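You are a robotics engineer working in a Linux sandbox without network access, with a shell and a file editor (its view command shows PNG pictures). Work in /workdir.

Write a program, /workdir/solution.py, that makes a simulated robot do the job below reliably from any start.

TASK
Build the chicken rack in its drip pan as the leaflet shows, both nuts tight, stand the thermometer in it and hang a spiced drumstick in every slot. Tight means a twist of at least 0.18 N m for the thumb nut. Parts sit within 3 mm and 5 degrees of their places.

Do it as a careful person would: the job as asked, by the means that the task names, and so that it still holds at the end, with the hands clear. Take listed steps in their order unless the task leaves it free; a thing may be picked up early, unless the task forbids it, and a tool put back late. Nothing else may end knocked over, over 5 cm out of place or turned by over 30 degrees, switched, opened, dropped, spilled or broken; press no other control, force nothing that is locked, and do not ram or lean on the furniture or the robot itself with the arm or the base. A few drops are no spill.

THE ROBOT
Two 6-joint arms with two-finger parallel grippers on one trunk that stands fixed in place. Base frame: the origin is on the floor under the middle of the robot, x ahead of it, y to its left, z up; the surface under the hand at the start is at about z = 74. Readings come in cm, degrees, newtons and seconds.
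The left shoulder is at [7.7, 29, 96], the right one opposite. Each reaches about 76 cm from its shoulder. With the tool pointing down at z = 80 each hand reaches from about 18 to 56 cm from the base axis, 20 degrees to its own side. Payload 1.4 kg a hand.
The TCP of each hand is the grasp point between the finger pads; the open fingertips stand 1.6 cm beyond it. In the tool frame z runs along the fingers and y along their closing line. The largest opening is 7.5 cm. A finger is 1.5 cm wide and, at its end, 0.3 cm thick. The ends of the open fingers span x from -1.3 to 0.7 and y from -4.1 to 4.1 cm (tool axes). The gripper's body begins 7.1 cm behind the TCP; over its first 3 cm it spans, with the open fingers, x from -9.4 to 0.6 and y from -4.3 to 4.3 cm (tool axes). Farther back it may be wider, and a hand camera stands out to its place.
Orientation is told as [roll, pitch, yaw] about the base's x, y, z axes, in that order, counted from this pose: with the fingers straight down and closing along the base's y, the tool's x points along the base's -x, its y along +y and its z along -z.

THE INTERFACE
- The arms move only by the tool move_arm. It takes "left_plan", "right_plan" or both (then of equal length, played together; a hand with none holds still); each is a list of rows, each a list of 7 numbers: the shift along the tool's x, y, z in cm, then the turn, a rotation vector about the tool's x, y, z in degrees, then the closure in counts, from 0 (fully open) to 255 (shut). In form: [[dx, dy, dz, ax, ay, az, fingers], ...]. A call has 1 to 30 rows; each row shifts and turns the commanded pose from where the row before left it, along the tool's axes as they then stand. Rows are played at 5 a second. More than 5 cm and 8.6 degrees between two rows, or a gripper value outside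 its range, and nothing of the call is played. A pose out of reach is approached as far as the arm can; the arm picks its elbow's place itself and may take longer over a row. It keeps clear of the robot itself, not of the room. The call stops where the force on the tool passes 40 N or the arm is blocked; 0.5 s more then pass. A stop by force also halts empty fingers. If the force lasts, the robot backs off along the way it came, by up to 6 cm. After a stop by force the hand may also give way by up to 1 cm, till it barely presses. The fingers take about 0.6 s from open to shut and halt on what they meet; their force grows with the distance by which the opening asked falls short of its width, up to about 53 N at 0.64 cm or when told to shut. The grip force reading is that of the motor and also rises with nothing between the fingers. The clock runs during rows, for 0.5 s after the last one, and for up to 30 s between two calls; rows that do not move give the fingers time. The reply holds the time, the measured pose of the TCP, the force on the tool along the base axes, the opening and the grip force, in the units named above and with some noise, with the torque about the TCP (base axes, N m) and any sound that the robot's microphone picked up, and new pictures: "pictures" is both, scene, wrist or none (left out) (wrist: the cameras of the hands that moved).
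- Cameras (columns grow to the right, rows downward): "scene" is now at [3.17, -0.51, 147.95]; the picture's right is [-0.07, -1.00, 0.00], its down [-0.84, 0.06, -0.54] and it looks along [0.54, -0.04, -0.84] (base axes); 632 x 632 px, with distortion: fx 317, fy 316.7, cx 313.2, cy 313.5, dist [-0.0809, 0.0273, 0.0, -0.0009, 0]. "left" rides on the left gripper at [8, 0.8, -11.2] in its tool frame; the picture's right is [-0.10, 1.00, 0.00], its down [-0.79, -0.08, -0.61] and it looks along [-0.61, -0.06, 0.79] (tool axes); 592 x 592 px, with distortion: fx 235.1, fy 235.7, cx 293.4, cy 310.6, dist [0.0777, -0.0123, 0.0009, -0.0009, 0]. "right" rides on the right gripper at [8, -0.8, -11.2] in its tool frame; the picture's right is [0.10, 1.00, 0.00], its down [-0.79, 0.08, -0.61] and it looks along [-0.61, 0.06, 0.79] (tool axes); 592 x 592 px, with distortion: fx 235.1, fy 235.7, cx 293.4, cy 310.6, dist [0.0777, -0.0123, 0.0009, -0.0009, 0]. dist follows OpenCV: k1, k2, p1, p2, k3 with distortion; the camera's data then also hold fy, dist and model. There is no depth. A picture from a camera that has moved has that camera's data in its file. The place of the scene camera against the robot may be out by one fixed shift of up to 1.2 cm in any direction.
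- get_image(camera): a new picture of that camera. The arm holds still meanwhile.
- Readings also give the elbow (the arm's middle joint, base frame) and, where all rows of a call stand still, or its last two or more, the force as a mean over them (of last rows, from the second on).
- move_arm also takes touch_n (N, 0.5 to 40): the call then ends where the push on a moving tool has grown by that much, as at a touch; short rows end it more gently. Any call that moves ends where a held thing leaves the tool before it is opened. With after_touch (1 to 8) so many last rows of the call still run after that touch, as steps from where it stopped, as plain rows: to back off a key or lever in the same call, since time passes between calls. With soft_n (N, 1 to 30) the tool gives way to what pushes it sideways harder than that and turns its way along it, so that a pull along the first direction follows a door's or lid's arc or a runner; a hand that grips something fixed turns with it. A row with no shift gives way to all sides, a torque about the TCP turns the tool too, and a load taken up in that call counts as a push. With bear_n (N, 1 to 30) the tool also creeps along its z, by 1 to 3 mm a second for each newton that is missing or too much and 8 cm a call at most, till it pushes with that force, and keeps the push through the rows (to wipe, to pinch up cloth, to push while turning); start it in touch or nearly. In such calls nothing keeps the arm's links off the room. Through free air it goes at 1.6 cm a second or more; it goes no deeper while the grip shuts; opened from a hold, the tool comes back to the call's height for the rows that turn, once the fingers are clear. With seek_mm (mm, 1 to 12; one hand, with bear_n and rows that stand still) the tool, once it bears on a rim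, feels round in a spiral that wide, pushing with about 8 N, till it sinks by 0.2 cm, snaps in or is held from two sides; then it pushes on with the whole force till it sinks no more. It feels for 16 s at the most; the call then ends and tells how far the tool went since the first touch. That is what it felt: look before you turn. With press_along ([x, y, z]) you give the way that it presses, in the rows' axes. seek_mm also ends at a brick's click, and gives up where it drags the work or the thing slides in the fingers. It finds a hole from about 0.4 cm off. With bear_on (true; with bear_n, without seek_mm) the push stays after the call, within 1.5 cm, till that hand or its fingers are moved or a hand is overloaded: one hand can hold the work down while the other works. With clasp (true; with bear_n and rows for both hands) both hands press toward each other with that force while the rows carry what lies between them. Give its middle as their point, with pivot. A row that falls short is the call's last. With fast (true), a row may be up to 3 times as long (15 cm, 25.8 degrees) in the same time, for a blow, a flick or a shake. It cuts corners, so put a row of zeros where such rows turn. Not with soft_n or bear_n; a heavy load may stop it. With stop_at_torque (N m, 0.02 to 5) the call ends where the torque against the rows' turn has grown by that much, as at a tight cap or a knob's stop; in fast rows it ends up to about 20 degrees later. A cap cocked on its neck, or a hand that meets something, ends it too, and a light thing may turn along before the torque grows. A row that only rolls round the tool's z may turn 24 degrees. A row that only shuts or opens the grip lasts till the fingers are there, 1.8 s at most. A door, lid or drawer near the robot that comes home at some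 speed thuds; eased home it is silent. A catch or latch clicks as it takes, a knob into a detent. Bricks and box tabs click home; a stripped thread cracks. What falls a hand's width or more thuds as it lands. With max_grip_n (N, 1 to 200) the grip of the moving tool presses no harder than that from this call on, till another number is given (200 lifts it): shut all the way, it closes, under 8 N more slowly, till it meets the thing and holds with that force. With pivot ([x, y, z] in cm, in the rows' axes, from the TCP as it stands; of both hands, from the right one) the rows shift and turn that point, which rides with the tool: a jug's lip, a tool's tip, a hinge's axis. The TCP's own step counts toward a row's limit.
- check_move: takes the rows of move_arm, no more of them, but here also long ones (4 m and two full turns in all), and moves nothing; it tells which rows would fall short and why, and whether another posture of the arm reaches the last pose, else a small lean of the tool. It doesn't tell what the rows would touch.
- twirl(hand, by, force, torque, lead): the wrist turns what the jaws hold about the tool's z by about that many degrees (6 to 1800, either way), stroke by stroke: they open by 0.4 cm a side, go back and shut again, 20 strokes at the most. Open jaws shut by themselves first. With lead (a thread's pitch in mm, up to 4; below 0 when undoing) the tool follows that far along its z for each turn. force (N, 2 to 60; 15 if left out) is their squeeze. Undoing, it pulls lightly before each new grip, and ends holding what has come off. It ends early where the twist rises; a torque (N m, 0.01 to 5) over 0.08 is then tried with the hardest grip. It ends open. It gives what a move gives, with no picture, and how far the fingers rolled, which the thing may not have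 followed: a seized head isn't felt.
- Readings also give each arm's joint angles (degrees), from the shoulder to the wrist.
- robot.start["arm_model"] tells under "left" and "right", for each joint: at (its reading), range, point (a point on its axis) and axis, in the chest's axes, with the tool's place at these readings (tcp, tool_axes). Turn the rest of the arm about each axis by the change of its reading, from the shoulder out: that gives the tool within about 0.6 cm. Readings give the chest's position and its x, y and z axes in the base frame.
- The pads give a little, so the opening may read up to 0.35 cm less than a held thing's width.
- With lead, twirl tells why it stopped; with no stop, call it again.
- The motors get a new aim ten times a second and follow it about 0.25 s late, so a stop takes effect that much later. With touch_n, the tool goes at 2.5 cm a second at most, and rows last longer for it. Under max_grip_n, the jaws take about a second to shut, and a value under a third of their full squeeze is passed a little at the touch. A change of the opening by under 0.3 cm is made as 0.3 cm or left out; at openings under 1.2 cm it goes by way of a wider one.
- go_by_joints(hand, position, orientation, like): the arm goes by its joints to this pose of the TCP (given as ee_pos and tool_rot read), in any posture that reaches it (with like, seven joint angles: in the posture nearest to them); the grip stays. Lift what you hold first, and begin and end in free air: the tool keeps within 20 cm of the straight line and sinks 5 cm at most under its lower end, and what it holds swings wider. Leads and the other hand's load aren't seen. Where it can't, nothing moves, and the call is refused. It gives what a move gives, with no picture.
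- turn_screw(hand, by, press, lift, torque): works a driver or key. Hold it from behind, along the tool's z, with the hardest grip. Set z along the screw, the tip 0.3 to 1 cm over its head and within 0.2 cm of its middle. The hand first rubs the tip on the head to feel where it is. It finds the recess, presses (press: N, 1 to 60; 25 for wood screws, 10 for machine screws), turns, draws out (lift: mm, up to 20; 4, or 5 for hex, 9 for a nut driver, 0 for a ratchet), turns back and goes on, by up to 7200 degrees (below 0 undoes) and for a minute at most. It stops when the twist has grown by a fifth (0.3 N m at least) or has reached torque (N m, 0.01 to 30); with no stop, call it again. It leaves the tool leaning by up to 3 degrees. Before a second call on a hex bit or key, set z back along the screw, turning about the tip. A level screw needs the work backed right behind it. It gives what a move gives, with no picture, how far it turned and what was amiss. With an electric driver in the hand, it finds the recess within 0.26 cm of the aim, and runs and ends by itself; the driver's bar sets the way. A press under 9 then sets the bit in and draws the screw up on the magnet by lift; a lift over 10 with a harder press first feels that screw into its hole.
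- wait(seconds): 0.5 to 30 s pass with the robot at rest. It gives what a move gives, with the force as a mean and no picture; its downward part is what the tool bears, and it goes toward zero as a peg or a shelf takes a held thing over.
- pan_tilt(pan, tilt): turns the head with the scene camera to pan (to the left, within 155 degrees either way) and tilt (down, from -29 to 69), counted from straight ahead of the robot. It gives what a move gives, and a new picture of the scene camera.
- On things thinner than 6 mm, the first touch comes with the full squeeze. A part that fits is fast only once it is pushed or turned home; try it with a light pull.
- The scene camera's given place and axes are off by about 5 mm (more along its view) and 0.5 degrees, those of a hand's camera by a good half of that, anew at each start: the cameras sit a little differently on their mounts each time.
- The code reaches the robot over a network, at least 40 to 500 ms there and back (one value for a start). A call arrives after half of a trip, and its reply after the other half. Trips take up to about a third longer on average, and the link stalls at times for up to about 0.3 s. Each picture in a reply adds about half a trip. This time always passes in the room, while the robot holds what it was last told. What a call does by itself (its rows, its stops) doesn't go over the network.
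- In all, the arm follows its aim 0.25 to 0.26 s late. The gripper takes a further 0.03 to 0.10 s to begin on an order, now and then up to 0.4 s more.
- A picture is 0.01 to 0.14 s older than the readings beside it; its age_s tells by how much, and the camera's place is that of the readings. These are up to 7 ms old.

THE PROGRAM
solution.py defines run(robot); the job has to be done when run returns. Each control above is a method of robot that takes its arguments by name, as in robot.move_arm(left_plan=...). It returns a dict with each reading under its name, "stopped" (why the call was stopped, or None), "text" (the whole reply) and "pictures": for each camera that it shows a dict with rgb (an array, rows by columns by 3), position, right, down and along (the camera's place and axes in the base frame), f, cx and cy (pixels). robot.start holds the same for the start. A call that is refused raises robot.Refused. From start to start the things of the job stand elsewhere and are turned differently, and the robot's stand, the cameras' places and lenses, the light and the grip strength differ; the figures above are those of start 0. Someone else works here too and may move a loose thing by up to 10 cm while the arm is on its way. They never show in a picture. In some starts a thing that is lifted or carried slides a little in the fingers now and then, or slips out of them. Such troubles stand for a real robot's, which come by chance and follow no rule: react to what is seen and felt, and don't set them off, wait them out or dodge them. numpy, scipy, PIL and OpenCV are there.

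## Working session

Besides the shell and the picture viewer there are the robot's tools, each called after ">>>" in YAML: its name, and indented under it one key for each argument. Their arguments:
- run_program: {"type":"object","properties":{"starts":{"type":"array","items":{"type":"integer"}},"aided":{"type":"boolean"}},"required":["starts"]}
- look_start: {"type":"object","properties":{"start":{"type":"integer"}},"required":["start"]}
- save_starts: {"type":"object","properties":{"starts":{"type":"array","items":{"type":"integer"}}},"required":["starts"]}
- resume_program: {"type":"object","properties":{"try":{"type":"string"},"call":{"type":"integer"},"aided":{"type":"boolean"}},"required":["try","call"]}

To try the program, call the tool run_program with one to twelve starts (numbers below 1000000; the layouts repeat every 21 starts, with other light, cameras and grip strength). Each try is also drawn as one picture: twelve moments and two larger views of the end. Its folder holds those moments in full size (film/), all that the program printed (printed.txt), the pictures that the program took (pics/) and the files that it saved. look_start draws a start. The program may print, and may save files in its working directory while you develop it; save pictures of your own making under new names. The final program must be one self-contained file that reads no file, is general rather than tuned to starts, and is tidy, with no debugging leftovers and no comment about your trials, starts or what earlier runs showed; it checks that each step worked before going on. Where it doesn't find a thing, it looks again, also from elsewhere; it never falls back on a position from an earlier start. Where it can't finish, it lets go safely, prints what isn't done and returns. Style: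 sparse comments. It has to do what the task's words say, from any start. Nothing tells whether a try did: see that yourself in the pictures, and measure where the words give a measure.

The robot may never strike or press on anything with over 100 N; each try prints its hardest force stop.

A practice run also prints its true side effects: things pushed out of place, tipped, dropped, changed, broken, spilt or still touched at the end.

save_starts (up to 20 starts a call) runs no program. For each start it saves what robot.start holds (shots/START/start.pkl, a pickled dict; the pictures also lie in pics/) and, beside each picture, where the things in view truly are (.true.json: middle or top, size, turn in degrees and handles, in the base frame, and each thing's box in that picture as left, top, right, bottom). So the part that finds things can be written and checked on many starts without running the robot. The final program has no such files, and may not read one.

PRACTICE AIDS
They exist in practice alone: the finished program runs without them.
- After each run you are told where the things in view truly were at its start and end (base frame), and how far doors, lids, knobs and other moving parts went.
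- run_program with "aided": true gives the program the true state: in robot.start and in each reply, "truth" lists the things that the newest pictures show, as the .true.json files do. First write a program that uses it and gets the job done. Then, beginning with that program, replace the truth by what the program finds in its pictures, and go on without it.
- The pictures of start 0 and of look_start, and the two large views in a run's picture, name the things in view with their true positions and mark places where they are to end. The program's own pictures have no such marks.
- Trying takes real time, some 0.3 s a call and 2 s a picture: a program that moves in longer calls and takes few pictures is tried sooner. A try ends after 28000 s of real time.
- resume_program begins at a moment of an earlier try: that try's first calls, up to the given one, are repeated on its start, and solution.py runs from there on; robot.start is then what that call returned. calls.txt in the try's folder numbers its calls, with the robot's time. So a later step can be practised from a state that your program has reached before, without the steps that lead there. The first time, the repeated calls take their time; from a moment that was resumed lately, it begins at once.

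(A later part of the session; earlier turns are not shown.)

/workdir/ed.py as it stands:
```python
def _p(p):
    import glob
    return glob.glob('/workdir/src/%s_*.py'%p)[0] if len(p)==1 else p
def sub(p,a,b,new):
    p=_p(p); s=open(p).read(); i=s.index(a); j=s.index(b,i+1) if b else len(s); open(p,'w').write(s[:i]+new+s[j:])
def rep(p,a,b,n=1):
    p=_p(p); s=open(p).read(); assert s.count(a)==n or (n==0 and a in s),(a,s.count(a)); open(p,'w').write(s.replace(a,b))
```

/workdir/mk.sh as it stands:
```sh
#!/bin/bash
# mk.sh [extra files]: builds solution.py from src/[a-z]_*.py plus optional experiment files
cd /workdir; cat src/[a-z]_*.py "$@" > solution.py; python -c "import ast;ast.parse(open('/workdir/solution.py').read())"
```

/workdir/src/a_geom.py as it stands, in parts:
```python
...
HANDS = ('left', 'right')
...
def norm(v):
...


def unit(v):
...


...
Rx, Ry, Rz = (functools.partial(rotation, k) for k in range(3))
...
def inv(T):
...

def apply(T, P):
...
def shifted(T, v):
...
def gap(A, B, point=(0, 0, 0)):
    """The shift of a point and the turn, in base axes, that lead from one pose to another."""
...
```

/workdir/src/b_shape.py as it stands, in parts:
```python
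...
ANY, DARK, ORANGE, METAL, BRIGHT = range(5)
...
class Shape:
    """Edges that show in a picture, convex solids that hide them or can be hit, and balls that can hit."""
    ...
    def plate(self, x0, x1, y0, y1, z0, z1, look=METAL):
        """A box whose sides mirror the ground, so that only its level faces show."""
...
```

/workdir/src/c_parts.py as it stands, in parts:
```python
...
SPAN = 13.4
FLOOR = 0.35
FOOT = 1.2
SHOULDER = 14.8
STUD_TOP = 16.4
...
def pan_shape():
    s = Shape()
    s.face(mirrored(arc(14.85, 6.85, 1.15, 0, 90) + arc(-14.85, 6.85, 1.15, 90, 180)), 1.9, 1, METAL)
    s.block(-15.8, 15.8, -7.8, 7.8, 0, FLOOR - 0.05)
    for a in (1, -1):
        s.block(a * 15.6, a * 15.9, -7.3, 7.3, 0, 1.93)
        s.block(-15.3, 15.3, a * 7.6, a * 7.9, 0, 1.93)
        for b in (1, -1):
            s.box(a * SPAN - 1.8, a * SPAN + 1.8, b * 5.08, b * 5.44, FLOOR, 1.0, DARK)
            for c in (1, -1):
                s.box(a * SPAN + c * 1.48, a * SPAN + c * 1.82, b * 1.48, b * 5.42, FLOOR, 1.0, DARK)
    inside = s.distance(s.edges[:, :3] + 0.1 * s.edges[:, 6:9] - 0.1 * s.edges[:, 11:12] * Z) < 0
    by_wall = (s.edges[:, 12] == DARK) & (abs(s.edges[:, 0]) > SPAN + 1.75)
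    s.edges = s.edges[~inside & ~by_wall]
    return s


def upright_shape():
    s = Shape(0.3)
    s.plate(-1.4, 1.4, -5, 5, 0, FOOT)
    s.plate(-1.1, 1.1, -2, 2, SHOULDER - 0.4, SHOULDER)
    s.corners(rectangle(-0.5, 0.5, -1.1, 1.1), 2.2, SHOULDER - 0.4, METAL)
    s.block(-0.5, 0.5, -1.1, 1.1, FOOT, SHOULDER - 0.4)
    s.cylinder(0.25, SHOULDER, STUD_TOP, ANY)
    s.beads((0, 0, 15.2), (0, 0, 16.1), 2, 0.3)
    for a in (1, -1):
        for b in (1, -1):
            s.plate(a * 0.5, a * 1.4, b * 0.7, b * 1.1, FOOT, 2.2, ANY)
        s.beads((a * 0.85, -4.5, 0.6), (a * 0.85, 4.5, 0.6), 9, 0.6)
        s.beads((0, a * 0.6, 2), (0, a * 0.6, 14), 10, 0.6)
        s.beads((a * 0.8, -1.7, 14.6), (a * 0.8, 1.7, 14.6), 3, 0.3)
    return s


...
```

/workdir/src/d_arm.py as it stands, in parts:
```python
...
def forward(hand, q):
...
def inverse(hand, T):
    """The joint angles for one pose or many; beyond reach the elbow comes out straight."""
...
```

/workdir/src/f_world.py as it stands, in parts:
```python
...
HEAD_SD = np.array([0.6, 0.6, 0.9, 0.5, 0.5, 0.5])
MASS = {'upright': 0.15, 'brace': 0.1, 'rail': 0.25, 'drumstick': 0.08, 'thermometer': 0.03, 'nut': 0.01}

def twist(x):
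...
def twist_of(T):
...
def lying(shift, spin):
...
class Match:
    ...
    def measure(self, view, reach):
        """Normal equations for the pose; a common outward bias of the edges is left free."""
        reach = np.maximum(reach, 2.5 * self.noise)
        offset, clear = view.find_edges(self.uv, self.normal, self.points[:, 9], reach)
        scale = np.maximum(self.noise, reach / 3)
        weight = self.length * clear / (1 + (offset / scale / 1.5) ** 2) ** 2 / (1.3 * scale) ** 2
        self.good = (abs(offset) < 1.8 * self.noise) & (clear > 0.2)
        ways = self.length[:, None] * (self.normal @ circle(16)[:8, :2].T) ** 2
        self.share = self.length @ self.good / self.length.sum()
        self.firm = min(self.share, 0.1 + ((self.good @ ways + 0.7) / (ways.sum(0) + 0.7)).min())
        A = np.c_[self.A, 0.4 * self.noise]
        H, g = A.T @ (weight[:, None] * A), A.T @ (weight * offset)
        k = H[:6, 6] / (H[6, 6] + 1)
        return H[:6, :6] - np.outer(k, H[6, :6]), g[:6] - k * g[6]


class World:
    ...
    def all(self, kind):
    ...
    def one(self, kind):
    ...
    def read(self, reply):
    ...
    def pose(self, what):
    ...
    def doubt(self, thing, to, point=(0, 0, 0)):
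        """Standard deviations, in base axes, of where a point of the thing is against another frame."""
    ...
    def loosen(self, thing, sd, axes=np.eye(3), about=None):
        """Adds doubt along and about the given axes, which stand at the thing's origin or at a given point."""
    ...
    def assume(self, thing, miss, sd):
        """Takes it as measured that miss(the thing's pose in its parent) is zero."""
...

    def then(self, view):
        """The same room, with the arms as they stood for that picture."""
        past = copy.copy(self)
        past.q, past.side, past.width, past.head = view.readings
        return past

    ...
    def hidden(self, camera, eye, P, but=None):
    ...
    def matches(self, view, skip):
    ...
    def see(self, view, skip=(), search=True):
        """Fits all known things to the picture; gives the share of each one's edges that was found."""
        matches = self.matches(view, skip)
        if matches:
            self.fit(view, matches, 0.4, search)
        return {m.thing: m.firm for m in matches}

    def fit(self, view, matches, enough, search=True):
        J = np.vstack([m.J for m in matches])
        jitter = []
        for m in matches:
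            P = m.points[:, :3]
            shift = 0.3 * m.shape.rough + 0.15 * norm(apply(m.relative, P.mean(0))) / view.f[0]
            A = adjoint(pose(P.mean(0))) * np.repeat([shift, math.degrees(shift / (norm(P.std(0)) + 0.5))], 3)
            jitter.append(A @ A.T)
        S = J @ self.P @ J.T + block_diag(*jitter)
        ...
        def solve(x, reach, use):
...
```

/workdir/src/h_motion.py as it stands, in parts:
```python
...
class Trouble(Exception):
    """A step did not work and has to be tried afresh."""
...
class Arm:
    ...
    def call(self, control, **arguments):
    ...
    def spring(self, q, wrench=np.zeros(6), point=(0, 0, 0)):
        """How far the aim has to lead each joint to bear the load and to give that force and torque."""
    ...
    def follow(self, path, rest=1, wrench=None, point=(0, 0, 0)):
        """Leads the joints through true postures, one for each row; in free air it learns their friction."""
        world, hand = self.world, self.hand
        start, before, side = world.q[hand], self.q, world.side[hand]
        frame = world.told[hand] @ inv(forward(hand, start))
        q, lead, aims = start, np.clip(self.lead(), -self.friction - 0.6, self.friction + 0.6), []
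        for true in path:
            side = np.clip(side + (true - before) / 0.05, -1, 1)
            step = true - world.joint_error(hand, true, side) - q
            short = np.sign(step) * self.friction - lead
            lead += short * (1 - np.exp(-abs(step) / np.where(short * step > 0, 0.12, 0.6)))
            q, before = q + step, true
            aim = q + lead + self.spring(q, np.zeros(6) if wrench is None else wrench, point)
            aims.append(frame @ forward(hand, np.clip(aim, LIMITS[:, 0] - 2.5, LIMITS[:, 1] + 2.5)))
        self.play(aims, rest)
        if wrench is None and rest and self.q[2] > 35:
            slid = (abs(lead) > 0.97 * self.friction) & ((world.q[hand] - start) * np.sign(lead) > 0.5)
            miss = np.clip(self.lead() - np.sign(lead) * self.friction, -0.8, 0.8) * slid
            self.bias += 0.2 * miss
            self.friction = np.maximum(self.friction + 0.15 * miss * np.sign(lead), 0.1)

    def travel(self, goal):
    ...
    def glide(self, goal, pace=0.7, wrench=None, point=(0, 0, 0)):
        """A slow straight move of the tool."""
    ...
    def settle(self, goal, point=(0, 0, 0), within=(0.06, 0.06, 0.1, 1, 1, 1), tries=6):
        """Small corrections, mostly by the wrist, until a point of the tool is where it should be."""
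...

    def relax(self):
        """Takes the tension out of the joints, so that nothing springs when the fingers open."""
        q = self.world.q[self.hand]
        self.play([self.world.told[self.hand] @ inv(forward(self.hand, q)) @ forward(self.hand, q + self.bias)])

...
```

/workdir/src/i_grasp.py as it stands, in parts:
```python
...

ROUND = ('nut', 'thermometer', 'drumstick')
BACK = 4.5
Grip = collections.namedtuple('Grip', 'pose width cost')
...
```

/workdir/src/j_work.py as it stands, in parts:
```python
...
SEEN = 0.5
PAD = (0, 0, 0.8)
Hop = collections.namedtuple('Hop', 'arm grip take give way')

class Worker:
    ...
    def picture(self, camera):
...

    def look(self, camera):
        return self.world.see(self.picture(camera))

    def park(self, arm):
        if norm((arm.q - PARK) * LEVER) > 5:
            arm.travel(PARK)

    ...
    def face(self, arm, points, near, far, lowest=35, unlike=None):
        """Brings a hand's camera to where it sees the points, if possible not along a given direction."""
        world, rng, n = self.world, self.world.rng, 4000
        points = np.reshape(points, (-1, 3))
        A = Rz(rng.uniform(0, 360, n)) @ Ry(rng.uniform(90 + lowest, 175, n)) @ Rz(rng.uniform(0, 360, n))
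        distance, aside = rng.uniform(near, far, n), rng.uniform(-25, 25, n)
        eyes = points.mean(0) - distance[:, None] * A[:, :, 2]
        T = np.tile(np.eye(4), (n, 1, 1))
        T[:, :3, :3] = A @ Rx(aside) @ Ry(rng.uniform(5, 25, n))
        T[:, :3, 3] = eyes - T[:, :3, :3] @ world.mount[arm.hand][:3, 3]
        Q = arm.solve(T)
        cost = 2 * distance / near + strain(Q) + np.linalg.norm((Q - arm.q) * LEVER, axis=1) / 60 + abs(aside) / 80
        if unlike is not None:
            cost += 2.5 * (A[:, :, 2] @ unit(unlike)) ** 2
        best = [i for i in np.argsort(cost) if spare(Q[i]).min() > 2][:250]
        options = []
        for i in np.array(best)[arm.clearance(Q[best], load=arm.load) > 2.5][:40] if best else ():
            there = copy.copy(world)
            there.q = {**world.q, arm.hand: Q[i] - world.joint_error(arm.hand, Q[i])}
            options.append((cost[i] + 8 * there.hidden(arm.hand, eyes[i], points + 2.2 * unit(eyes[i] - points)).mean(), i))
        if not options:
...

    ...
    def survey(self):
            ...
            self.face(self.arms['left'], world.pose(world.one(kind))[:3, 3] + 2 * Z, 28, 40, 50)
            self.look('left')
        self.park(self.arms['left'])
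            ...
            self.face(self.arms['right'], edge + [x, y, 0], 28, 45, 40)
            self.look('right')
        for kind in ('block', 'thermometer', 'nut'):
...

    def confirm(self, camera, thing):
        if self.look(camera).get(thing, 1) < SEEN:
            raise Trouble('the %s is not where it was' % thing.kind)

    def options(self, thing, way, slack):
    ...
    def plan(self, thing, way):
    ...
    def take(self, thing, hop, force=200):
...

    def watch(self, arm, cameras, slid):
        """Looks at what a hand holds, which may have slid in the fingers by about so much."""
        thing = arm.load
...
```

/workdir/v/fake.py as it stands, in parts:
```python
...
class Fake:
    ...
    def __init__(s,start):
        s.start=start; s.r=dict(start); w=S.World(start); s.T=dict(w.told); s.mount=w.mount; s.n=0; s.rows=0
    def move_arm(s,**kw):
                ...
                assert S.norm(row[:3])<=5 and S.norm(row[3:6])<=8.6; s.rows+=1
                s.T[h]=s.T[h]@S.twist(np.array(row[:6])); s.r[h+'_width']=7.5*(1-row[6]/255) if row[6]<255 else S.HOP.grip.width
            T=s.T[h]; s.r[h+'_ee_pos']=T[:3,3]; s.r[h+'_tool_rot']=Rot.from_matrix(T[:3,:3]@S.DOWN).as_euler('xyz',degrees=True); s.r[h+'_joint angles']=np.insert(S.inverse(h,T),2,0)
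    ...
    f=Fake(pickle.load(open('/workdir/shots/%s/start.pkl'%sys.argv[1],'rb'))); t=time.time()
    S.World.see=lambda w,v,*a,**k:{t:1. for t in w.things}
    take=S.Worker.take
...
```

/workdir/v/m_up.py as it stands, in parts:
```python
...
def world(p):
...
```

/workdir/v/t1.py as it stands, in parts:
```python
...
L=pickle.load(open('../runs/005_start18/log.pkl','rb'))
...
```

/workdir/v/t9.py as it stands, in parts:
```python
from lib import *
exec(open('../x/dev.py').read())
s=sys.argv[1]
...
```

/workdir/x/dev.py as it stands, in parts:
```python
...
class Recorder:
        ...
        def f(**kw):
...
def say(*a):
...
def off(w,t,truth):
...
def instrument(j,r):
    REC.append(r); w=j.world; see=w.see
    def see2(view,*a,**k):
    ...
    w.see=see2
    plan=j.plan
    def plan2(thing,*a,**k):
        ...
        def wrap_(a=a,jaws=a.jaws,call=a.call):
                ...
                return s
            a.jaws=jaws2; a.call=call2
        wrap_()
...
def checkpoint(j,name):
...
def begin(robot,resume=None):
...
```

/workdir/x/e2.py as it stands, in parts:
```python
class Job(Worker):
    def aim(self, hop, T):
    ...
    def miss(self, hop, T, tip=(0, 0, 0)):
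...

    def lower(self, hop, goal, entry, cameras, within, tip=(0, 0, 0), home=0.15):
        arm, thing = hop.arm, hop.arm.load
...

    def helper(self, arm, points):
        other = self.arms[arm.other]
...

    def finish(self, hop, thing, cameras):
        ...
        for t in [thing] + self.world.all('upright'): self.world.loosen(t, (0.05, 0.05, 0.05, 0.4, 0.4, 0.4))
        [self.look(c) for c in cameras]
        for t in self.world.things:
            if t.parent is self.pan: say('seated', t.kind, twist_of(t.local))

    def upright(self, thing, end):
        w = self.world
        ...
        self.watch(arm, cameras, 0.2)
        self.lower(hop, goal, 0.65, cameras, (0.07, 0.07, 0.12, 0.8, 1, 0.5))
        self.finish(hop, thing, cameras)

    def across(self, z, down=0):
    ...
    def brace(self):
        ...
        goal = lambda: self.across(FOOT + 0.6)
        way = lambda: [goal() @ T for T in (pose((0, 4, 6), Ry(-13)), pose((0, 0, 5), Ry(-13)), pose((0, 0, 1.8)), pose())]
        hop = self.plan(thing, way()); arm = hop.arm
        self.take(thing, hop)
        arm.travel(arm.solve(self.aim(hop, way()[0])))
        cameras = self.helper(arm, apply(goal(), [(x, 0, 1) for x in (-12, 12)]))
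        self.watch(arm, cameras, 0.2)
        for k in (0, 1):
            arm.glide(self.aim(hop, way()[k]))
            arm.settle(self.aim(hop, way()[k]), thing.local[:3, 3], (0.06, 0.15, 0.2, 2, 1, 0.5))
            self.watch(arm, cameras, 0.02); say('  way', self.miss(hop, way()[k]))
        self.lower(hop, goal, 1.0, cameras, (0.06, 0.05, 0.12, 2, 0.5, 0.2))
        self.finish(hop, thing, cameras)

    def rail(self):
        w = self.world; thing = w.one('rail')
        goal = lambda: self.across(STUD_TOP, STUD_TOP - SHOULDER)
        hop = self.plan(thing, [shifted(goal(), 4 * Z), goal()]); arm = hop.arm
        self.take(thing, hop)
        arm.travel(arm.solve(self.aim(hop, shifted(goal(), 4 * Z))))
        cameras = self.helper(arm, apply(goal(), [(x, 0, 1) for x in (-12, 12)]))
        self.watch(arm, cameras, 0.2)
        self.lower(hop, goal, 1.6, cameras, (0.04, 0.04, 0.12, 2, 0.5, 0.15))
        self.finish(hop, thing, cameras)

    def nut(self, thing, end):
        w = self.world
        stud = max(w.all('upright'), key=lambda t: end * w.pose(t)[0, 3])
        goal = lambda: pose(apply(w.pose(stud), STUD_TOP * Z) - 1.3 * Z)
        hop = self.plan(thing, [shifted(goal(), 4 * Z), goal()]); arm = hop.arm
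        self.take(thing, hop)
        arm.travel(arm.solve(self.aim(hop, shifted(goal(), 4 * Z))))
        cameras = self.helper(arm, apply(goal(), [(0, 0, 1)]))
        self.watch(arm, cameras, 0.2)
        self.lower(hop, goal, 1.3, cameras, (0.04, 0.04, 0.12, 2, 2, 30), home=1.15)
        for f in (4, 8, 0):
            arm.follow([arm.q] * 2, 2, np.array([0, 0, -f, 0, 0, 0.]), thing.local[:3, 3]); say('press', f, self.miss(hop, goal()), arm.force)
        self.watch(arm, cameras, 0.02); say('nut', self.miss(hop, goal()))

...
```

View /workdir/v/a.png

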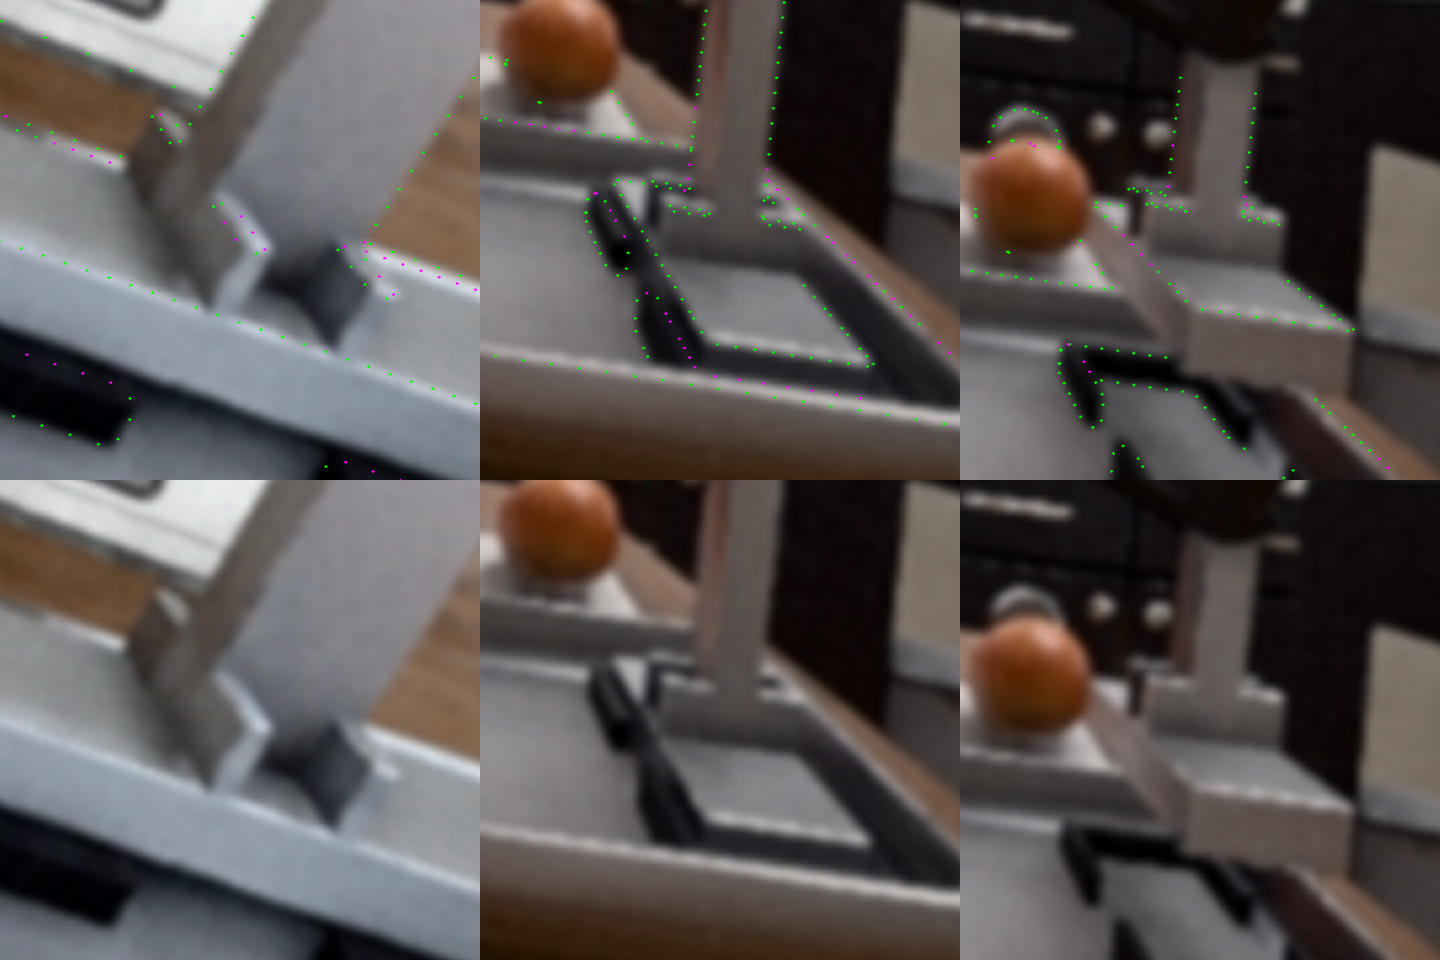

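```bash
cd /workdir
python - <<'EOF'
from ed import *
rep('c','FLOOR = 0.35','FLOOR = 0.4')
rep('c','180)), 1.9, 1, METAL)','180)), 2.0, 1, METAL)')
rep('c','1.93','2.03',0)
rep('c','FLOOR, 1.0, DARK','FLOOR, SEAT, DARK',2)
rep('c','FOOT = 1.2\n','SEAT = 1.1\nFOOT = 1.2\nCHEEK = 2.2\n')
rep('c','1.1), 2.2, SHOULDER','1.1), CHEEK, SHOULDER')
rep('c','FOOT, 2.2, ANY','FOOT, CHEEK, ANY')
rep('c','''    s = Shape(0.3)
    s.plate(-12.85''','''    s = Shape(0.3, 0.03)
    s.plate(-12.85''')
rep('f','0.4 * self.noise]','0.7 * self.noise]')
rep('h','''        for true in path:
            side''','''        for true, push in zip(path, np.zeros((len(path), 6)) + (0 if wrench is None else wrench)):
            side''')
rep('h','self.spring(q, np.zeros(6) if wrench is None else wrench, point)','self.spring(q, push, point)')
rep('h','''    def relax(self):''','''    def stir(self, goal, point, size, force):
        """Leads a point of the tool round a growing spiral, with enough push to overcome its friction."""
        t = np.linspace(0.1, 1, 27)
        u = t[:, None] * (Rz(1080 * t + self.world.rng.uniform(0, 360)) @ X) * size
        u = np.r_[u, [0.3 * u[-1], 0 * Z]]
        push = force * np.cross(Z, u / np.maximum(size, 1e-3)) * np.sign(size)
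        self.follow(self.solve(np.array([shifted(goal, v) for v in u])), 1, np.c_[push, 0 * push], point)

    def relax(self):''')
rep('j','''            options.append((cost[i] + 8 * there.hidden(arm.hand, eyes[i], points + 2.2 * unit(eyes[i] - points)).mean(), i))''',
'''            lost = there.hidden(arm.hand, eyes[i], points + 2.2 * unit(eyes[i] - points))
            seen = apply(inv(T[i] @ world.mount[arm.hand]), points)
            options.append((cost[i] + 8 * (lost | (abs(seen[:, :2]).max(1) > 1.05 * seen[:, 2])).mean(), i))''')
sub('x/e2.py','    def lower(','    def helper(','''    def seat(self, hop, way, cameras, within, tip=(0, 0, 0), size=(0.2, 0.2, 0), home=0.25):
        arm, thing = hop.arm, hop.arm.load
        tip = apply(hop.take.spin @ inv(hop.give.spin), tip)
        for attempt in range(4):
            arm.glide(self.aim(hop, way()[0]), point=apply(thing.local, tip))
            for k in range(3):
                self.watch(arm, cameras, 0.01)
                say('  over', self.miss(hop, way()[0], tip), 'doubt', self.world.doubt(thing, self.pan, tip), arm.force)
                if k and (abs(self.miss(hop, way()[0], tip)) < 1.5 * np.array(within)).all():
                    break
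                arm.settle(self.aim(hop, way()[0]), apply(thing.local, tip), within)
            arm.glide(self.aim(hop, way()[1]), 0.25, np.zeros(6), apply(thing.local, tip))
            say('  down', self.miss(hop, way()[1], tip), arm.force)
            for force in (1.2, 2.5):
                if self.miss(hop, way()[1], tip)[2] > home:
                    arm.stir(self.aim(hop, way()[1]), apply(thing.local, tip), np.array(size), force)
                    say('  stir', self.miss(hop, way()[1], tip), arm.force)
            if self.miss(hop, way()[1], tip)[2] < home:
                self.watch(arm, cameras, 0.03); say('  seen', self.miss(hop, way()[1], tip))
                if self.miss(hop, way()[1], tip)[2] < home + 0.1:
                    return
        raise Trouble('did not go in')

''')
sub('x/e2.py',"        self.lower(hop, goal, 0.65","        self.finish(","""        self.seat(hop, lambda: [shifted(goal(), h * Z) for h in (1.0, 0)], cameras, (0.07, 0.07, 0.12, 0.8, 1, 0.5))
""")
sub('x/e2.py',"        way = lambda: [goal() @ T","    def nut(","""        way = lambda: [goal() @ T for T in (pose((0, 4, 6), Ry(-13)), pose((0, 0, 5), Ry(-13)), pose((0, 0, 1.8)), pose())]
        hop = self.plan(thing, way()); arm = hop.arm
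        self.take(thing, hop)
        arm.travel(arm.solve(self.aim(hop, way()[0])))
        cameras = self.helper(arm, apply(goal(), [(-12, 0, 1), (-10, 0, 3)]))
        self.watch(arm, cameras, 0.1)
        for k in (0, 1):
            arm.glide(self.aim(hop, way()[k]))
            arm.settle(self.aim(hop, way()[k]), thing.local[:3, 3], (0.08, 0.2, 0.25, 2, 1, 0.7))
            self.watch(arm, cameras, 0.01); say('  way', self.miss(hop, way()[k]))
        ends = lambda a, b: goal() @ pose((a + b) / 2 * Z, Ry(math.degrees((a - b) / 25)))
        self.seat(hop, lambda: [ends(1.35, 2.4), ends(0.3, 1.45)], cameras, (0.08, 0.05, 0.12, 2, 0.6, 0.5), (-12.5, 0, 0), (0, 0.2, 0))
        cameras = self.helper(arm, apply(goal(), [(12, 0, 1), (10, 0, 1)]))
        self.seat(hop, lambda: [ends(0.3, 1.35), ends(0.3, 0.3)], cameras, (0.12, 0.05, 0.12, 2, 0.6, 0.5), (12.5, 0, 0), (0, 0.2, 0))
        arm.glide(self.aim(hop, goal()), 0.25, np.zeros(6))
        self.finish(hop, thing, cameras)

    def rail(self):
        w = self.world; thing = w.one('rail')
        goal = lambda: self.across(STUD_TOP, STUD_TOP - SHOULDER)
        hop = self.plan(thing, [shifted(goal(), 4 * Z), goal()]); arm = hop.arm
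        self.take(thing, hop)
        arm.travel(arm.solve(self.aim(hop, shifted(goal(), 4 * Z))))
        cameras = self.helper(arm, apply(goal(), [(-13.4, 0, 1), (-13.4, 0, -2), (-12, 0, 4.5)]))
        self.watch(arm, cameras, 0.1)
        ends = lambda a, b: goal() @ pose((a + b) / 2 * Z, Ry(math.degrees((a - b) / 26.8)))
        def onto(T, end):
            stud = max(w.all('upright'), key=lambda t: end * w.pose(t)[0, 3])
            return shifted(T, (apply(w.pose(stud), STUD_TOP * Z) - apply(T, end * SPAN * X)) * [1, 1, 0])
        self.seat(hop, lambda: [onto(T, -1) for T in (ends(1.95, 3.1), ends(0.9, 2.1))], cameras, (0.04, 0.04, 0.12, 2, 0.6, 0.5), (-SPAN, 0, 0))
        cameras = self.helper(arm, apply(goal(), [(13.4, 0, 1), (13.4, 0, -2), (12, 0, 2.5)]))
        self.seat(hop, lambda: [onto(T, 1) for T in (ends(0.7, 1.95), ends(0.7, 0.9))], cameras, (0.04, 0.04, 0.12, 2, 0.6, 0.5), (SPAN, 0, 0))
        arm.glide(self.aim(hop, goal()), 0.25, np.zeros(6))
        self.finish(hop, thing, cameras)

""")
sub('x/e2.py',"        self.lower(hop, goal, 1.3","        for f in","""        self.seat(hop, lambda: [shifted(goal(), h * Z) for h in (1.6, 0.9)], cameras, (0.04, 0.04, 0.12, 2, 2, 30), home=0.6)
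""")
rep('x/e2.py',"""            if t.parent is self.pan: say('seated', t.kind, twist_of(t.local))
""","""            if t.parent is self.pan: say('seated', t.kind, twist_of(t.local))
            if t.parent is self.pan and t.kind == 'upright': self.world.assume(t, lambda T: T[:2, 2], [0.001] * 2)
""")
rep('x/dev.py',"            a.jaws=jaws2; a.call=call2","""            def settle2(goal,point=(0,0,0),*x,settle=a.settle,**k):
                n=len(r.log); f=a.follow; L=[gap(goal,a.tool,point)]
                def f2(*y,**z): f(*y,**z); L.append(gap(goal,a.tool,point))
                a.follow=f2
                try: settle(goal,point,*x,**k)
                finally: del a.follow
                if len(L)>4: say('SLOW settle',*L)
            a.jaws=jaws2; a.call=call2; a.settle=settle2""")
EOF
./mk.sh x/dev.py x/e2.py && v/py v/fake.py 3; grep -v " see " /tmp/dbg.txt | grep -v "down\|over\|find\|seated\|SLOW" | tail -n +6 | tail -30
```

```text
s, (0.04, 0.04, 0.12, 2, 0.6, 0.5), (SPAN, 0, 0))
    ~~~~~~~~~^^^^^^^^^^^^^^^^^^^^^^^^^^^^^^^^^^^^^^^^^^^^^^^^^^^^^^^^^^^^^^^^^^^^^^^^^^^^^^^^^^^^^^^^^^^^^^^^^^^^^^^^^^^^^^^^^^^^^^^^^^^^^^
  File "/workdir/solution.py", line 1741, in seat
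    raise Trouble('did not go in')
s.Trouble: did not go in

200 1410 20.514498233795166
 130 CHECKPOINT 130 brace
 130 PLAN brace 0s left w 1.2 at [53. 40. 76.] q [-13.  41. 111. -12.  83.  -8.] to [ 49. -10.  77.] q [ 48.  64.  59.  26. 117.  38.] cost 1.6 1.3
 149 jaws (0, 200) 1.2 0.0
 162   way [ 0.06  0.1   0.01 -0.37 -0.39  0.13]
 166   way [-0.06  0.17 -0.06  0.42  0.13  0.06]
 194   seen [ 0.08 -0.03  0.05  0.08 -0.26  0.01]
 206   seen [ 0.16  0.08  0.11 -0.17 -0.07  0.23]
 214 CHECKPOINT 214 rail
 214 PLAN rail 0s left w 0.8 at [45. 29. 76.] q [  1.  28. 137. -24.  89.  -2.] to [ 46. -10.  91.] q [ 51.  51.  52.  48. 118.  40.] cost 1.4 1.0
 227 jaws (0, 200) 0.8 0.0
 246   seen [ 0.36 -0.28  0.08 -0.6  -1.06  0.2 ]
 260   stir [ 0.24  0.    0.83 -0.59 -0.64  0.12] [ 0.3 -0.6  0.6]
 261   stir [ 0.31 -0.24  1.12 -1.09 -1.26  0.21] [ 0.3 -0.6  0.6]
 273   stir [ 0.29 -0.1   0.81 -0.88 -0.78  0.15] [ 0.3 -0.6  0.6]
 274   stir [ 0.12 -0.07  0.69 -0.47 -0.61  0.17] [ 0.3 -0.6  0.6]
 285   stir [ 0.23 -0.02  0.54 -0.52 -0.43  0.11] [ 0.3 -0.6  0.6]
 286   stir [ 0.09 -0.06  0.52 -0.39 -0.43  0.15] [ 0.3 -0.6  0.6]
 297   stir [ 0.18  0.06  0.37 -0.3  -0.24  0.13] [ 0.3 -0.6  0.6]
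 298   stir [ 0.21 -0.    0.4  -0.45 -0.33  0.11] [ 0.3 -0.6  0.6]
 298 Traceback (most recent call last):
  File "/workdir/solution.py", line 1832, in run
    j.rail(); checkpoint(j, 'nut')
    ~~~~~~^^
  File "/workdir/solution.py", line 1807, in rail
    self.seat(hop, lambda: [onto(T, 1) for T in (ends(0.7, 1.95), ends(0.7, 0.9))], cameras, (0.04, 0.04, 0.12, 2, 0.6, 0.5), (SPAN, 0, 0))
    ~~~~~~~~~^^^^^^^^^^^^^^^^^^^^^^^^^^^^^^^^^^^^^^^^^^^^^^^^^^^^^^^^^^^^^^^^^^^^^^^^^^^^^^^^^^^^^^^^^^^^^^^^^^^^^^^^^^^^^^^^^^^^^^^^^^^^^^
  File "/workdir/solution.py", line 1741, in seat
    raise Trouble('did not go in')
s.Trouble: did not go in
```

```bash
cd /workdir && python - <<'EOF'
from ed import *
rep('v/fake.py',"s.T=dict(w.told);","s.T=dict(w.told); s.C=dict(w.told);")
rep('v/fake.py',"s.T[h]=s.T[h]@S.twist(np.array(row[:6]));","s.C[h]=s.C[h]@S.twist(np.array(row[:6])); c=S.inverse(h,s.C[h]); s.T[h]=S.forward(h,np.clip(S.inverse(h,s.T[h]),c-S.FRICTION*.9,c+S.FRICTION*.9));")
EOF
```

```text
(no output)
```

>>> run_program:
  starts: [3]
  aided: true

```text
start 3: the program ran to its end; ended at 221 s after 97 calls; force stops 0; side effects: cr post1 is still touched; picture: runs/012_start3/film.png
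truly, at the start (base frame, cm): drip pan middle [44.9, -10.4, 75.0], turned 87.0 degrees; rack upright middle [33.7, -47.5, 82.2], turned -79.0 degrees; rack upright middle [40.3, -46.7, 82.2], turned -92.0 degrees; cross brace middle [49.4, 39.4, 74.6], turned -87.0 degrees; slotted rail middle [43.9, 29.3, 75.0], turned -93.0 degrees; oven thermometer middle [27.2, -47.7, 75.8], turned 6.0 degrees; spiced drumstick middle [32.9, 14.6, 76.5], turned 176.0 degrees; spiced drumstick middle [39.9, 14.1, 76.5], turned 176.0 degrees; spiced drumstick middle [46.9, 13.7, 76.5], turned 176.0 degrees; spiced drumstick middle [53.9, 13.2, 76.5], turned 176.0 degrees; spiced drumstick middle [60.9, 12.8, 76.5], turned 176.0 degrees; spiced drumstick middle [31.8, -28.9, 76.5], turned -5.0 degrees; spiced drumstick middle [38.7, -29.5, 76.5], turned -5.0 degrees; spiced drumstick middle [45.7, -30.2, 76.5], turned -5.0 degrees; spiced drumstick middle [52.7, -30.8, 76.5], turned -5.0 degrees; spiced drumstick middle [59.6, -31.4, 76.5], turned -5.0 degrees
truly, at the end (base frame, cm): drip pan middle [45.2, -10.6, 75.0], turned 86.0 degrees; rack upright middle [33.7, -47.5, 82.2], turned -79.0 degrees; rack upright middle [58.8, -11.5, 83.3], turned -93.0 degrees; cross brace middle [49.4, 39.4, 74.6], turned -87.0 degrees; slotted rail middle [43.9, 29.3, 75.0], turned -93.0 degrees; oven thermometer middle [27.2, -47.7, 75.8], turned 6.0 degrees; spiced drumstick middle [32.9, 14.6, 76.5], turned 176.0 degrees; spiced drumstick middle [39.9, 14.1, 76.5], turned 176.0 degrees; spiced drumstick middle [46.9, 13.7, 76.5], turned 176.0 degrees; spiced drumstick middle [53.9, 13.2, 76.5], turned 176.0 degrees; spiced drumstick middle [60.9, 12.8, 76.5], turned 176.0 degrees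; spiced drumstick middle [31.8, -28.9, 76.5], turned -5.0 degrees; spiced drumstick middle [38.7, -29.5, 76.5], turned -5.0 degrees; spiced drumstick middle [45.7, -30.2, 76.5], turned -5.0 degrees; spiced drumstick middle [52.7, -30.8, 76.5], turned -5.0 degrees; spiced drumstick middle [59.6, -31.4, 76.5], turned -5.0 degrees
goal(), h * Z) for h in (1.0, 0)], cameras, (0.07, 0.07, 0.12, 0.8, 1, 0.5))
    ~~~~~~~~~^^^^^^^^^^^^^^^^^^^^^^^^^^^^^^^^^^^^^^^^^^^^^^^^^^^^^^^^^^^^^^^^^^^^^^^^^^^^^^^^^^^^^^^^^^^^^^^^^^^
  File "solution.py", line 1741, in seat
    raise Trouble('did not go in')
<run_path>.Trouble: did not go in
```

```bash
cd /workdir && sed -n '/PLAN/,$p' runs/012_start3/dbg.txt | head -48 | cut -c1-330
```

```text
  24 PLAN upright 0s right w 4.0 at [ 39. -46.  89.] q [-31.   9. 119.  23.  75. -25.] to [ 57. -11.  89.] q [ 22.  46.  63.  42. 103.  22.] cost 0.5 0.6
  28 see r inn0.20 pa9 up9 up8 nu9 nu9 bl8 d8887
  31 see r inn0.07 pa9 up8 up7 nu9 nu9 bl7 d9887
  35 see r inn0.06 pa9 up8 up7 nu9 bl8 d9887
  36 jaws (0, 200) 3.95 55.5
  42 see r inn0.14 pa9 up6 d69 [-1.29  0.43 -0.08]
  43 see l inn0.24 pa8 up5 up7 th8 bl9 d985492 [-1.14  0.44 -0.13]
  45 see r inn0.10 pa9 up6 d99 [-1.09  0.41 -0.23]
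  46 see l inn0.02 pa8 up5 up7 th9 bl9 d963583 [-1.08  0.4  -0.22]
  46   over [-0.53 -0.   -0.49 -0.1   1.14  0.1 ] doubt [0.03 0.03 0.03] [ 2.5  0.3 -1.9]
  50 SLOW settle [-0.53 -0.   -0.49 -0.1   1.14  0.1 ] [-0.39  0.02 -0.37 -0.09  0.9   0.17] [ 0.05  0.1  -0.19 -0.01  0.21  0.19] [ 0.14 -0.06 -0.14 -0.16  0.12 -0.  ] [-0.   -0.05 -0.09 -0.04  0.3  -0.14]
  51 see r inn0.01 pa9 up6 d98 [-1.19  0.47 -0.19]
  52 see l inn0.01 pa7 up5 up6 th8 bl8 d992582 [-1.18  0.47 -0.19]
  52   over [-0.03 -0.02 -0.06  0.05  0.43 -0.21] doubt [0.03 0.02 0.03] [ 1.3 -0.1 -2.5]
  53   down [-0.11  0.04  0.51 -0.19 -0.06  0.25] [2.1 0.8 1.2]
  54   stir [ 0.18  0.09  0.49 -0.28 -0.77  0.06] [ 1.  -0.6 -1.1]
  55   stir [ 0.37  0.53  0.73  0.78 -0.78  0.27] [ 1.7  1.4 -0.3]
  57 see r inn0.08 pa9 up6 d89 [-1.17  0.38 -0.24]
  58 see l inn0.02 pa8 up4 up5 th8 bl8 d986693 [-1.16  0.38 -0.23]
  58   over [-0.11 -0.12  0.1   0.06  0.38  0.2 ] doubt [0.03 0.02 0.03] [-2.7  0.2 -2. ]
  64 SLOW settle [-0.11 -0.12  0.1   0.06  0.38  0.2 ] [-0.11  0.33  0.12  0.11  0.15  0.29] [-0.12  0.1  -0.22  0.04  0.25  0.09] [-0.07 -0.04 -0.16 -0.14  0.17 -0.07] [-0.08 -0.04 -0.16 -0.13  0.18 -0.07] [ 0.13  0.    0.07 -0.08 -0.09  0.06] [-0.17 -0.07 -0.04 -0.15  0.37 -0.01]
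  65 see r inn0.03 pa8 up6 d99 [-1.13  0.47 -0.26]
  66 see l inn0.04 pa8 up4 up5 th7 bl8 d996592 [-1.12  0.48 -0.25]
  66   over [-0.19 -0.05 -0.01 -0.08  0.46 -0.12] doubt [0.03 0.02 0.02] [-1.3  0.8 -2.1]
  70 see r inn0.03 pa9 up6 d98 [-1.21  0.41 -0.23]
  71 see l inn0.01 pa8 up4 up6 th7 bl8 d997694 [-1.21  0.41 -0.22]
  71   over [-0.06 -0.02  0.01 -0.03  0.31 -0.04] doubt [0.03 0.02 0.02] [-1.8 -0.6 -1. ]
  72   down [ 0.2  -0.03  0.57 -0.13 -0.25 -0.1 ] [-0.7 -0.4  6.1]
  73   stir [ 0.32  0.08  0.58  0.04 -0.55 -0.07] [ 3.1  1.3 -0.2]
  74   stir [ 0.47  0.11  0.62 -0.12 -0.85 -0.12] [ 1.6 -0.2  1.6]
  76 see r inn0.07 pa9 up6 d99 [-1.19  0.44 -0.19]
  77 see l inn0.04 pa8 up4 up5 th8 bl8 d996582 [-1.18  0.44 -0.18]
  77   over [-0.29  0.01 -0.04 -0.06  0.61  0.04] doubt [0.03 0.02 0.02] [-1.  -0.4 -3. ]
  81 see r inn0.05 pa8 up6 d98 [-1.2   0.46 -0.18]
  82 see l inn0.01 pa8 up4 up6 th7 bl8 d987592 [-1.19  0.46 -0.18]
  82   over [-0.07 -0.1   0.06 -0.18  0.35 -0.14] doubt [0.03 0.02 0.02] [-2.6 -0.7 -3. ]
  83   down [ 0.18 -0.    0.58 -0.08 -0.08  0.06] [-0.4 -0.2  5.8]
  84   stir [ 0.05 -0.11  0.32 -0.12 -0.27  0.02] [-3.4 -1.9 -0.5]
  85   stir [ 0.36 -0.01  0.42 -0.06 -0.8  -0.11] [-0.6 -1.4 -1.9]
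  87 see r inn0.13 pa9 up3 d97 [-1.12  0.46 -0.27]
  88 see l inn0.04 pa7 up6 up5 th7 bl6 d995592 [-1.1   0.46 -0.24]
  88   over [-0.13  0.15  0.29  0.17 -0.04 -0.16] doubt [0.04 0.02 0.03] [-3.1 -0.4 -0.8]
  92 SLOW settle [-0.13  0.15  0.29  0.17 -0.04 -0.16] [-0.04 -0.02  0.23 -0.04 -0.02 -0.05] [-0.12 -0.07 -0.01 -0.12  0.2  -0.04] [-0.12 -0.07 -0.05 -0.13  0.22 -0.04] [ 0.04  0.01 -0.01 -0.02 -0.01  0.08]
  93 see r inn0.10 pa9 up3 d87 [-1.19  0.46 -0.2 ]
  94 see l inn0.02 pa7 up7 up6 th8 bl6 d986582 [-1.16  0.56 -0.19]
  94   over [ 0.02 -0.08 -0.06 -0.07 -0.09 -0.01] doubt [0.05 0.02 0.02] [ 0.6  1.1 -1.7]
  95   down [ 0.12 -0.04  0.54  0.01 -0.19 -0.06] [-0.6  0.   2.3]
  96   stir [ 0.67  0.14  0.74  0.27 -1.04 -0.13] [ 1.5 -0.3 -1.6]
```

```bash
cd /workdir && v/py v/show.py 012_start3 480 42 42:h,0,0,1:70 42:h,0,0,14:80 52 52:h,0,0,1:50 52:h,0,0,14:50
```

```text
(no output)
```

View /workdir/v/a.png

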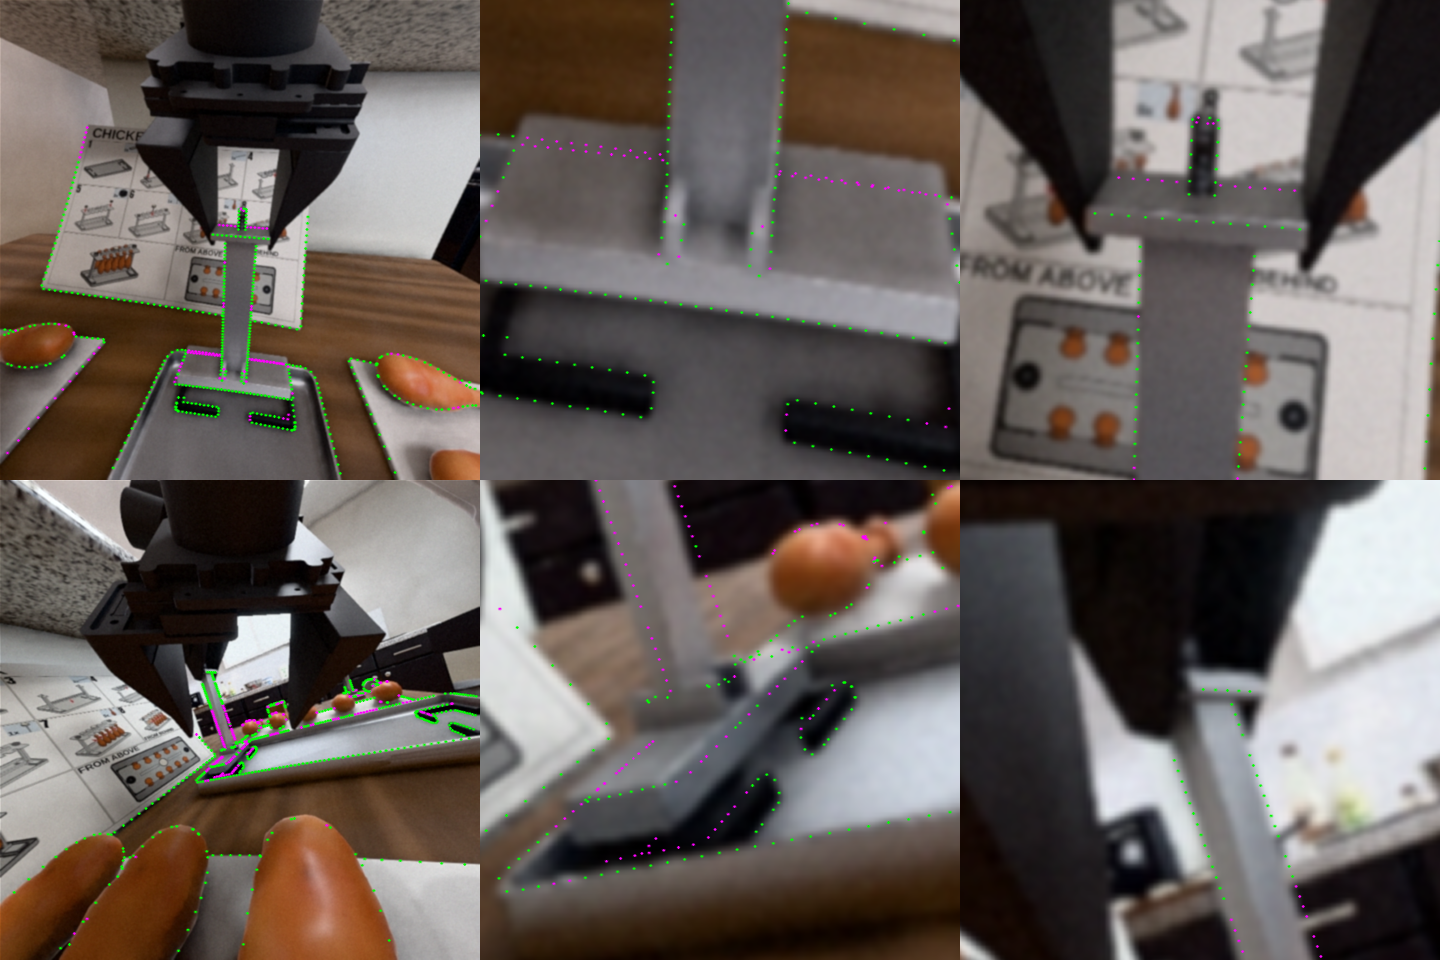

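```bash
cd /workdir && python - <<'EOF'
from ed import *
rep('f','''    def then(self, view):''','''    def state(self):
        return self.x.copy(), self.P.copy(), [t.local for t in self.things]

    def restore(self, state):
        self.x[:], self.P[:] = state[:2]
        for t, local in zip(self.things, state[2]):
            t.local = local

    def unsettle(self, thing, size, jump=0.0):
        """Allows for a slide of about that size in the fingers or on the ground, from a random start."""
        T, sd = pose(self.pose(thing)[:3, 3]), lying(1, min(40 / thing.shape.extent, 12)) * [1, 1, 0, 0, 0, 1]
        if thing.parent in HANDS:
            T, sd = self.pose(thing.parent) @ pose(PAD), np.array([1, 0.15, 1, 2, 12, 2])
            sd[3:] *= 2.5 if thing.kind in ROUND else 1
        elif thing.parent:
            sd = np.array([1, 1, 1, 4, 4, 4])
        own = inv(self.pose(thing)) @ T
        thing.local = thing.local @ own @ twist(self.rng.normal(size=6) * sd * jump) @ inv(own)
        self.loosen(thing, sd * size, T[:3, :3], T[:3, 3])

    def match(self, views, skip=(), search=True):
        """Fits the things to the pictures; gives the share of edges found for each one that is in sight."""
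        sums = collections.defaultdict(lambda: np.zeros(2))
        for view in views:
            for m in self.see(view, skip, search):
                sums[m.thing] += math.sqrt(m.length.sum()) * np.array([m.firm, 1])
        return {thing: found / size for thing, (found, size) in sums.items() if size > 2.5}

    def follow(self, views, things, tries=(0.1, 0.1, 0.2, 0.2, 0.3, 0.3, 0.5, 0.5, 0.8, 0.8)):
        """Like match, but the given things may have slid, and are sought nearby if they fit badly."""
        for thing in things:
            self.unsettle(thing, 0.02)
        before, seen = self.state(), self.match(views)
        doubtful = [t for t in things if seen.get(t, 1) < SURE]
        if doubtful:
            self.restore(before)
            self.match(views, doubtful)
        for thing in doubtful:
            before, others = self.state(), [t for t in self.things if t is not thing]
            best = self.match(views, others).get(thing, 0) + 0.06, self.state()
            for k, size in enumerate(tries):
                if best[0] < SURE + 0.04:
                    self.restore(before)
                    self.unsettle(thing, size, size * (k % 2))
                    self.match(views[::-1 if k % 2 else 1], others)
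                    state = self.state()
                    best = max(best, (self.match(views, others, False).get(thing, 0) - 0.05 * size, state), key=lambda b: b[0])
            self.restore(best[1])
            seen[thing] = best[0]
        return seen

    def then(self, view):''')
sub('f','''        """Fits all known things to the picture; gives''','    def fit(','''        matches = self.matches(view, skip)
        if matches:
            self.fit(view, matches, 0.4, search)
        return matches

''')
rep('f',"MASS = {","SURE = 0.75\nPAD = (0, 0, 0.8)\nROUND = ('nut', 'thermometer', 'drumstick')\nMASS = {")
rep('j',"PAD = (0, 0, 0.8)\n","")
rep('i',"ROUND = ('nut', 'thermometer', 'drumstick')\n","")
sub('j',"    def look(","    def park(","""    def look(self, cameras, *things):
        return self.world.follow([self.picture(camera) for camera in cameras], things)

""")
rep('j',"self.look('left')","self.look(['left'])"); rep('j',"self.look('right')","self.look(['right'])")
rep('j',"self.look(camera).get(thing, 1) < SEEN","self.look([camera], thing).get(thing, 1) < SEEN")
sub('j',"\n    def watch(",None,"")
import re
s=open('x/e2.py').read()
s=re.sub(r"self.watch\((hop\.)?arm, cameras, [0-9.]+\)","self.look(cameras, self.pan, thing)",s).replace("[self.look(c) for c in cameras]","self.look(cameras, self.pan, thing)").replace("(1.2, 2.5)","(0.6, 1.4)")
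open('x/e2.py','w').write(s)
sub('x/dev.py',"    REC.append(r); w=j.world","    plan=j.plan","""    REC.append(r); w=j.world; look=j.look
    def look2(cameras,*things,**k):
        A=[w.pose(h) for h in cameras if h!='scene']; L=[t.local for t in things]; t0=time.time(); s=look(cameras,*things,**k); t0=time.time()-t0
        say('see',''.join(c[0] for c in cameras),'inn',*['%.2f'%norm(gap(a,w.pose(h))[:3]) for a,h in zip(A,[c for c in cameras if c!='scene'])],' '.join('%s%d'%(t.kind[:2],min(9,v*10)) for t,v in s.items() if t.kind not in('drumstick','board','leaflet') and t not in things),'d'+''.join('%d'%min(9,v*10) for t,v in s.items() if t.kind=='drumstick' and t not in things),
            *['| %s %.2f moved %.2f/%.1f'%(t.kind[:2],s.get(t,-1),norm(gap(l,t.local)[:3]),norm(gap(l,t.local)[3:])) for t,l in zip(things,L)],*[off(w,t,r.last.get('truth'))-off(w,j.pan,r.last.get('truth')) for t in things if t is not j.pan and off(w,t,r.last.get('truth')) is not None and off(w,j.pan,r.last.get('truth')) is not None])
        for i,view in zip(range(-len(cameras),0),list(j.views)[-len(cameras):]):
            r.log[i][2]['world']=([(t.known,t.parent if not isinstance(t.parent,Thing) else w.things.index(t.parent),t.local) for t in w.things],w.x.copy(),view.readings,w.mount)
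        return s
    j.look=look2
""")
EOF
./mk.sh x/dev.py x/e2.py
sed -i 's/S.World.see=lambda w,v,\*a,\*\*k:{t:1. for t in w.things}/S.World.match=S.World.see=lambda w,v,*a,**k:{t:1. for t in w.things}/' v/fake.py
v/py v/fake.py 3;  grep -v " see " /tmp/dbg.txt | grep -v "down\|over\|find\|seated\|SLOW" | tail -n 8
```

```text
goal(), h * Z) for h in (1.0, 0)], cameras, (0.07, 0.07, 0.12, 0.8, 1, 0.5))
    ~~~~~~~~~^^^^^^^^^^^^^^^^^^^^^^^^^^^^^^^^^^^^^^^^^^^^^^^^^^^^^^^^^^^^^^^^^^^^^^^^^^^^^^^^^^^^^^^^^^^^^^^^^^^
  File "/workdir/solution.py", line 1787, in seat
    raise Trouble('did not go in')
s.Trouble: did not go in

53 584 13.56514310836792
    ~~~~~~~~~^^^^^^^^^
  File "/workdir/solution.py", line 1812, in upright
    self.seat(hop, lambda: [shifted(goal(), h * Z) for h in (1.0, 0)], cameras, (0.07, 0.07, 0.12, 0.8, 1, 0.5))
    ~~~~~~~~~^^^^^^^^^^^^^^^^^^^^^^^^^^^^^^^^^^^^^^^^^^^^^^^^^^^^^^^^^^^^^^^^^^^^^^^^^^^^^^^^^^^^^^^^^^^^^^^^^^^
  File "/workdir/solution.py", line 1787, in seat
    raise Trouble('did not go in')
s.Trouble: did not go in
```

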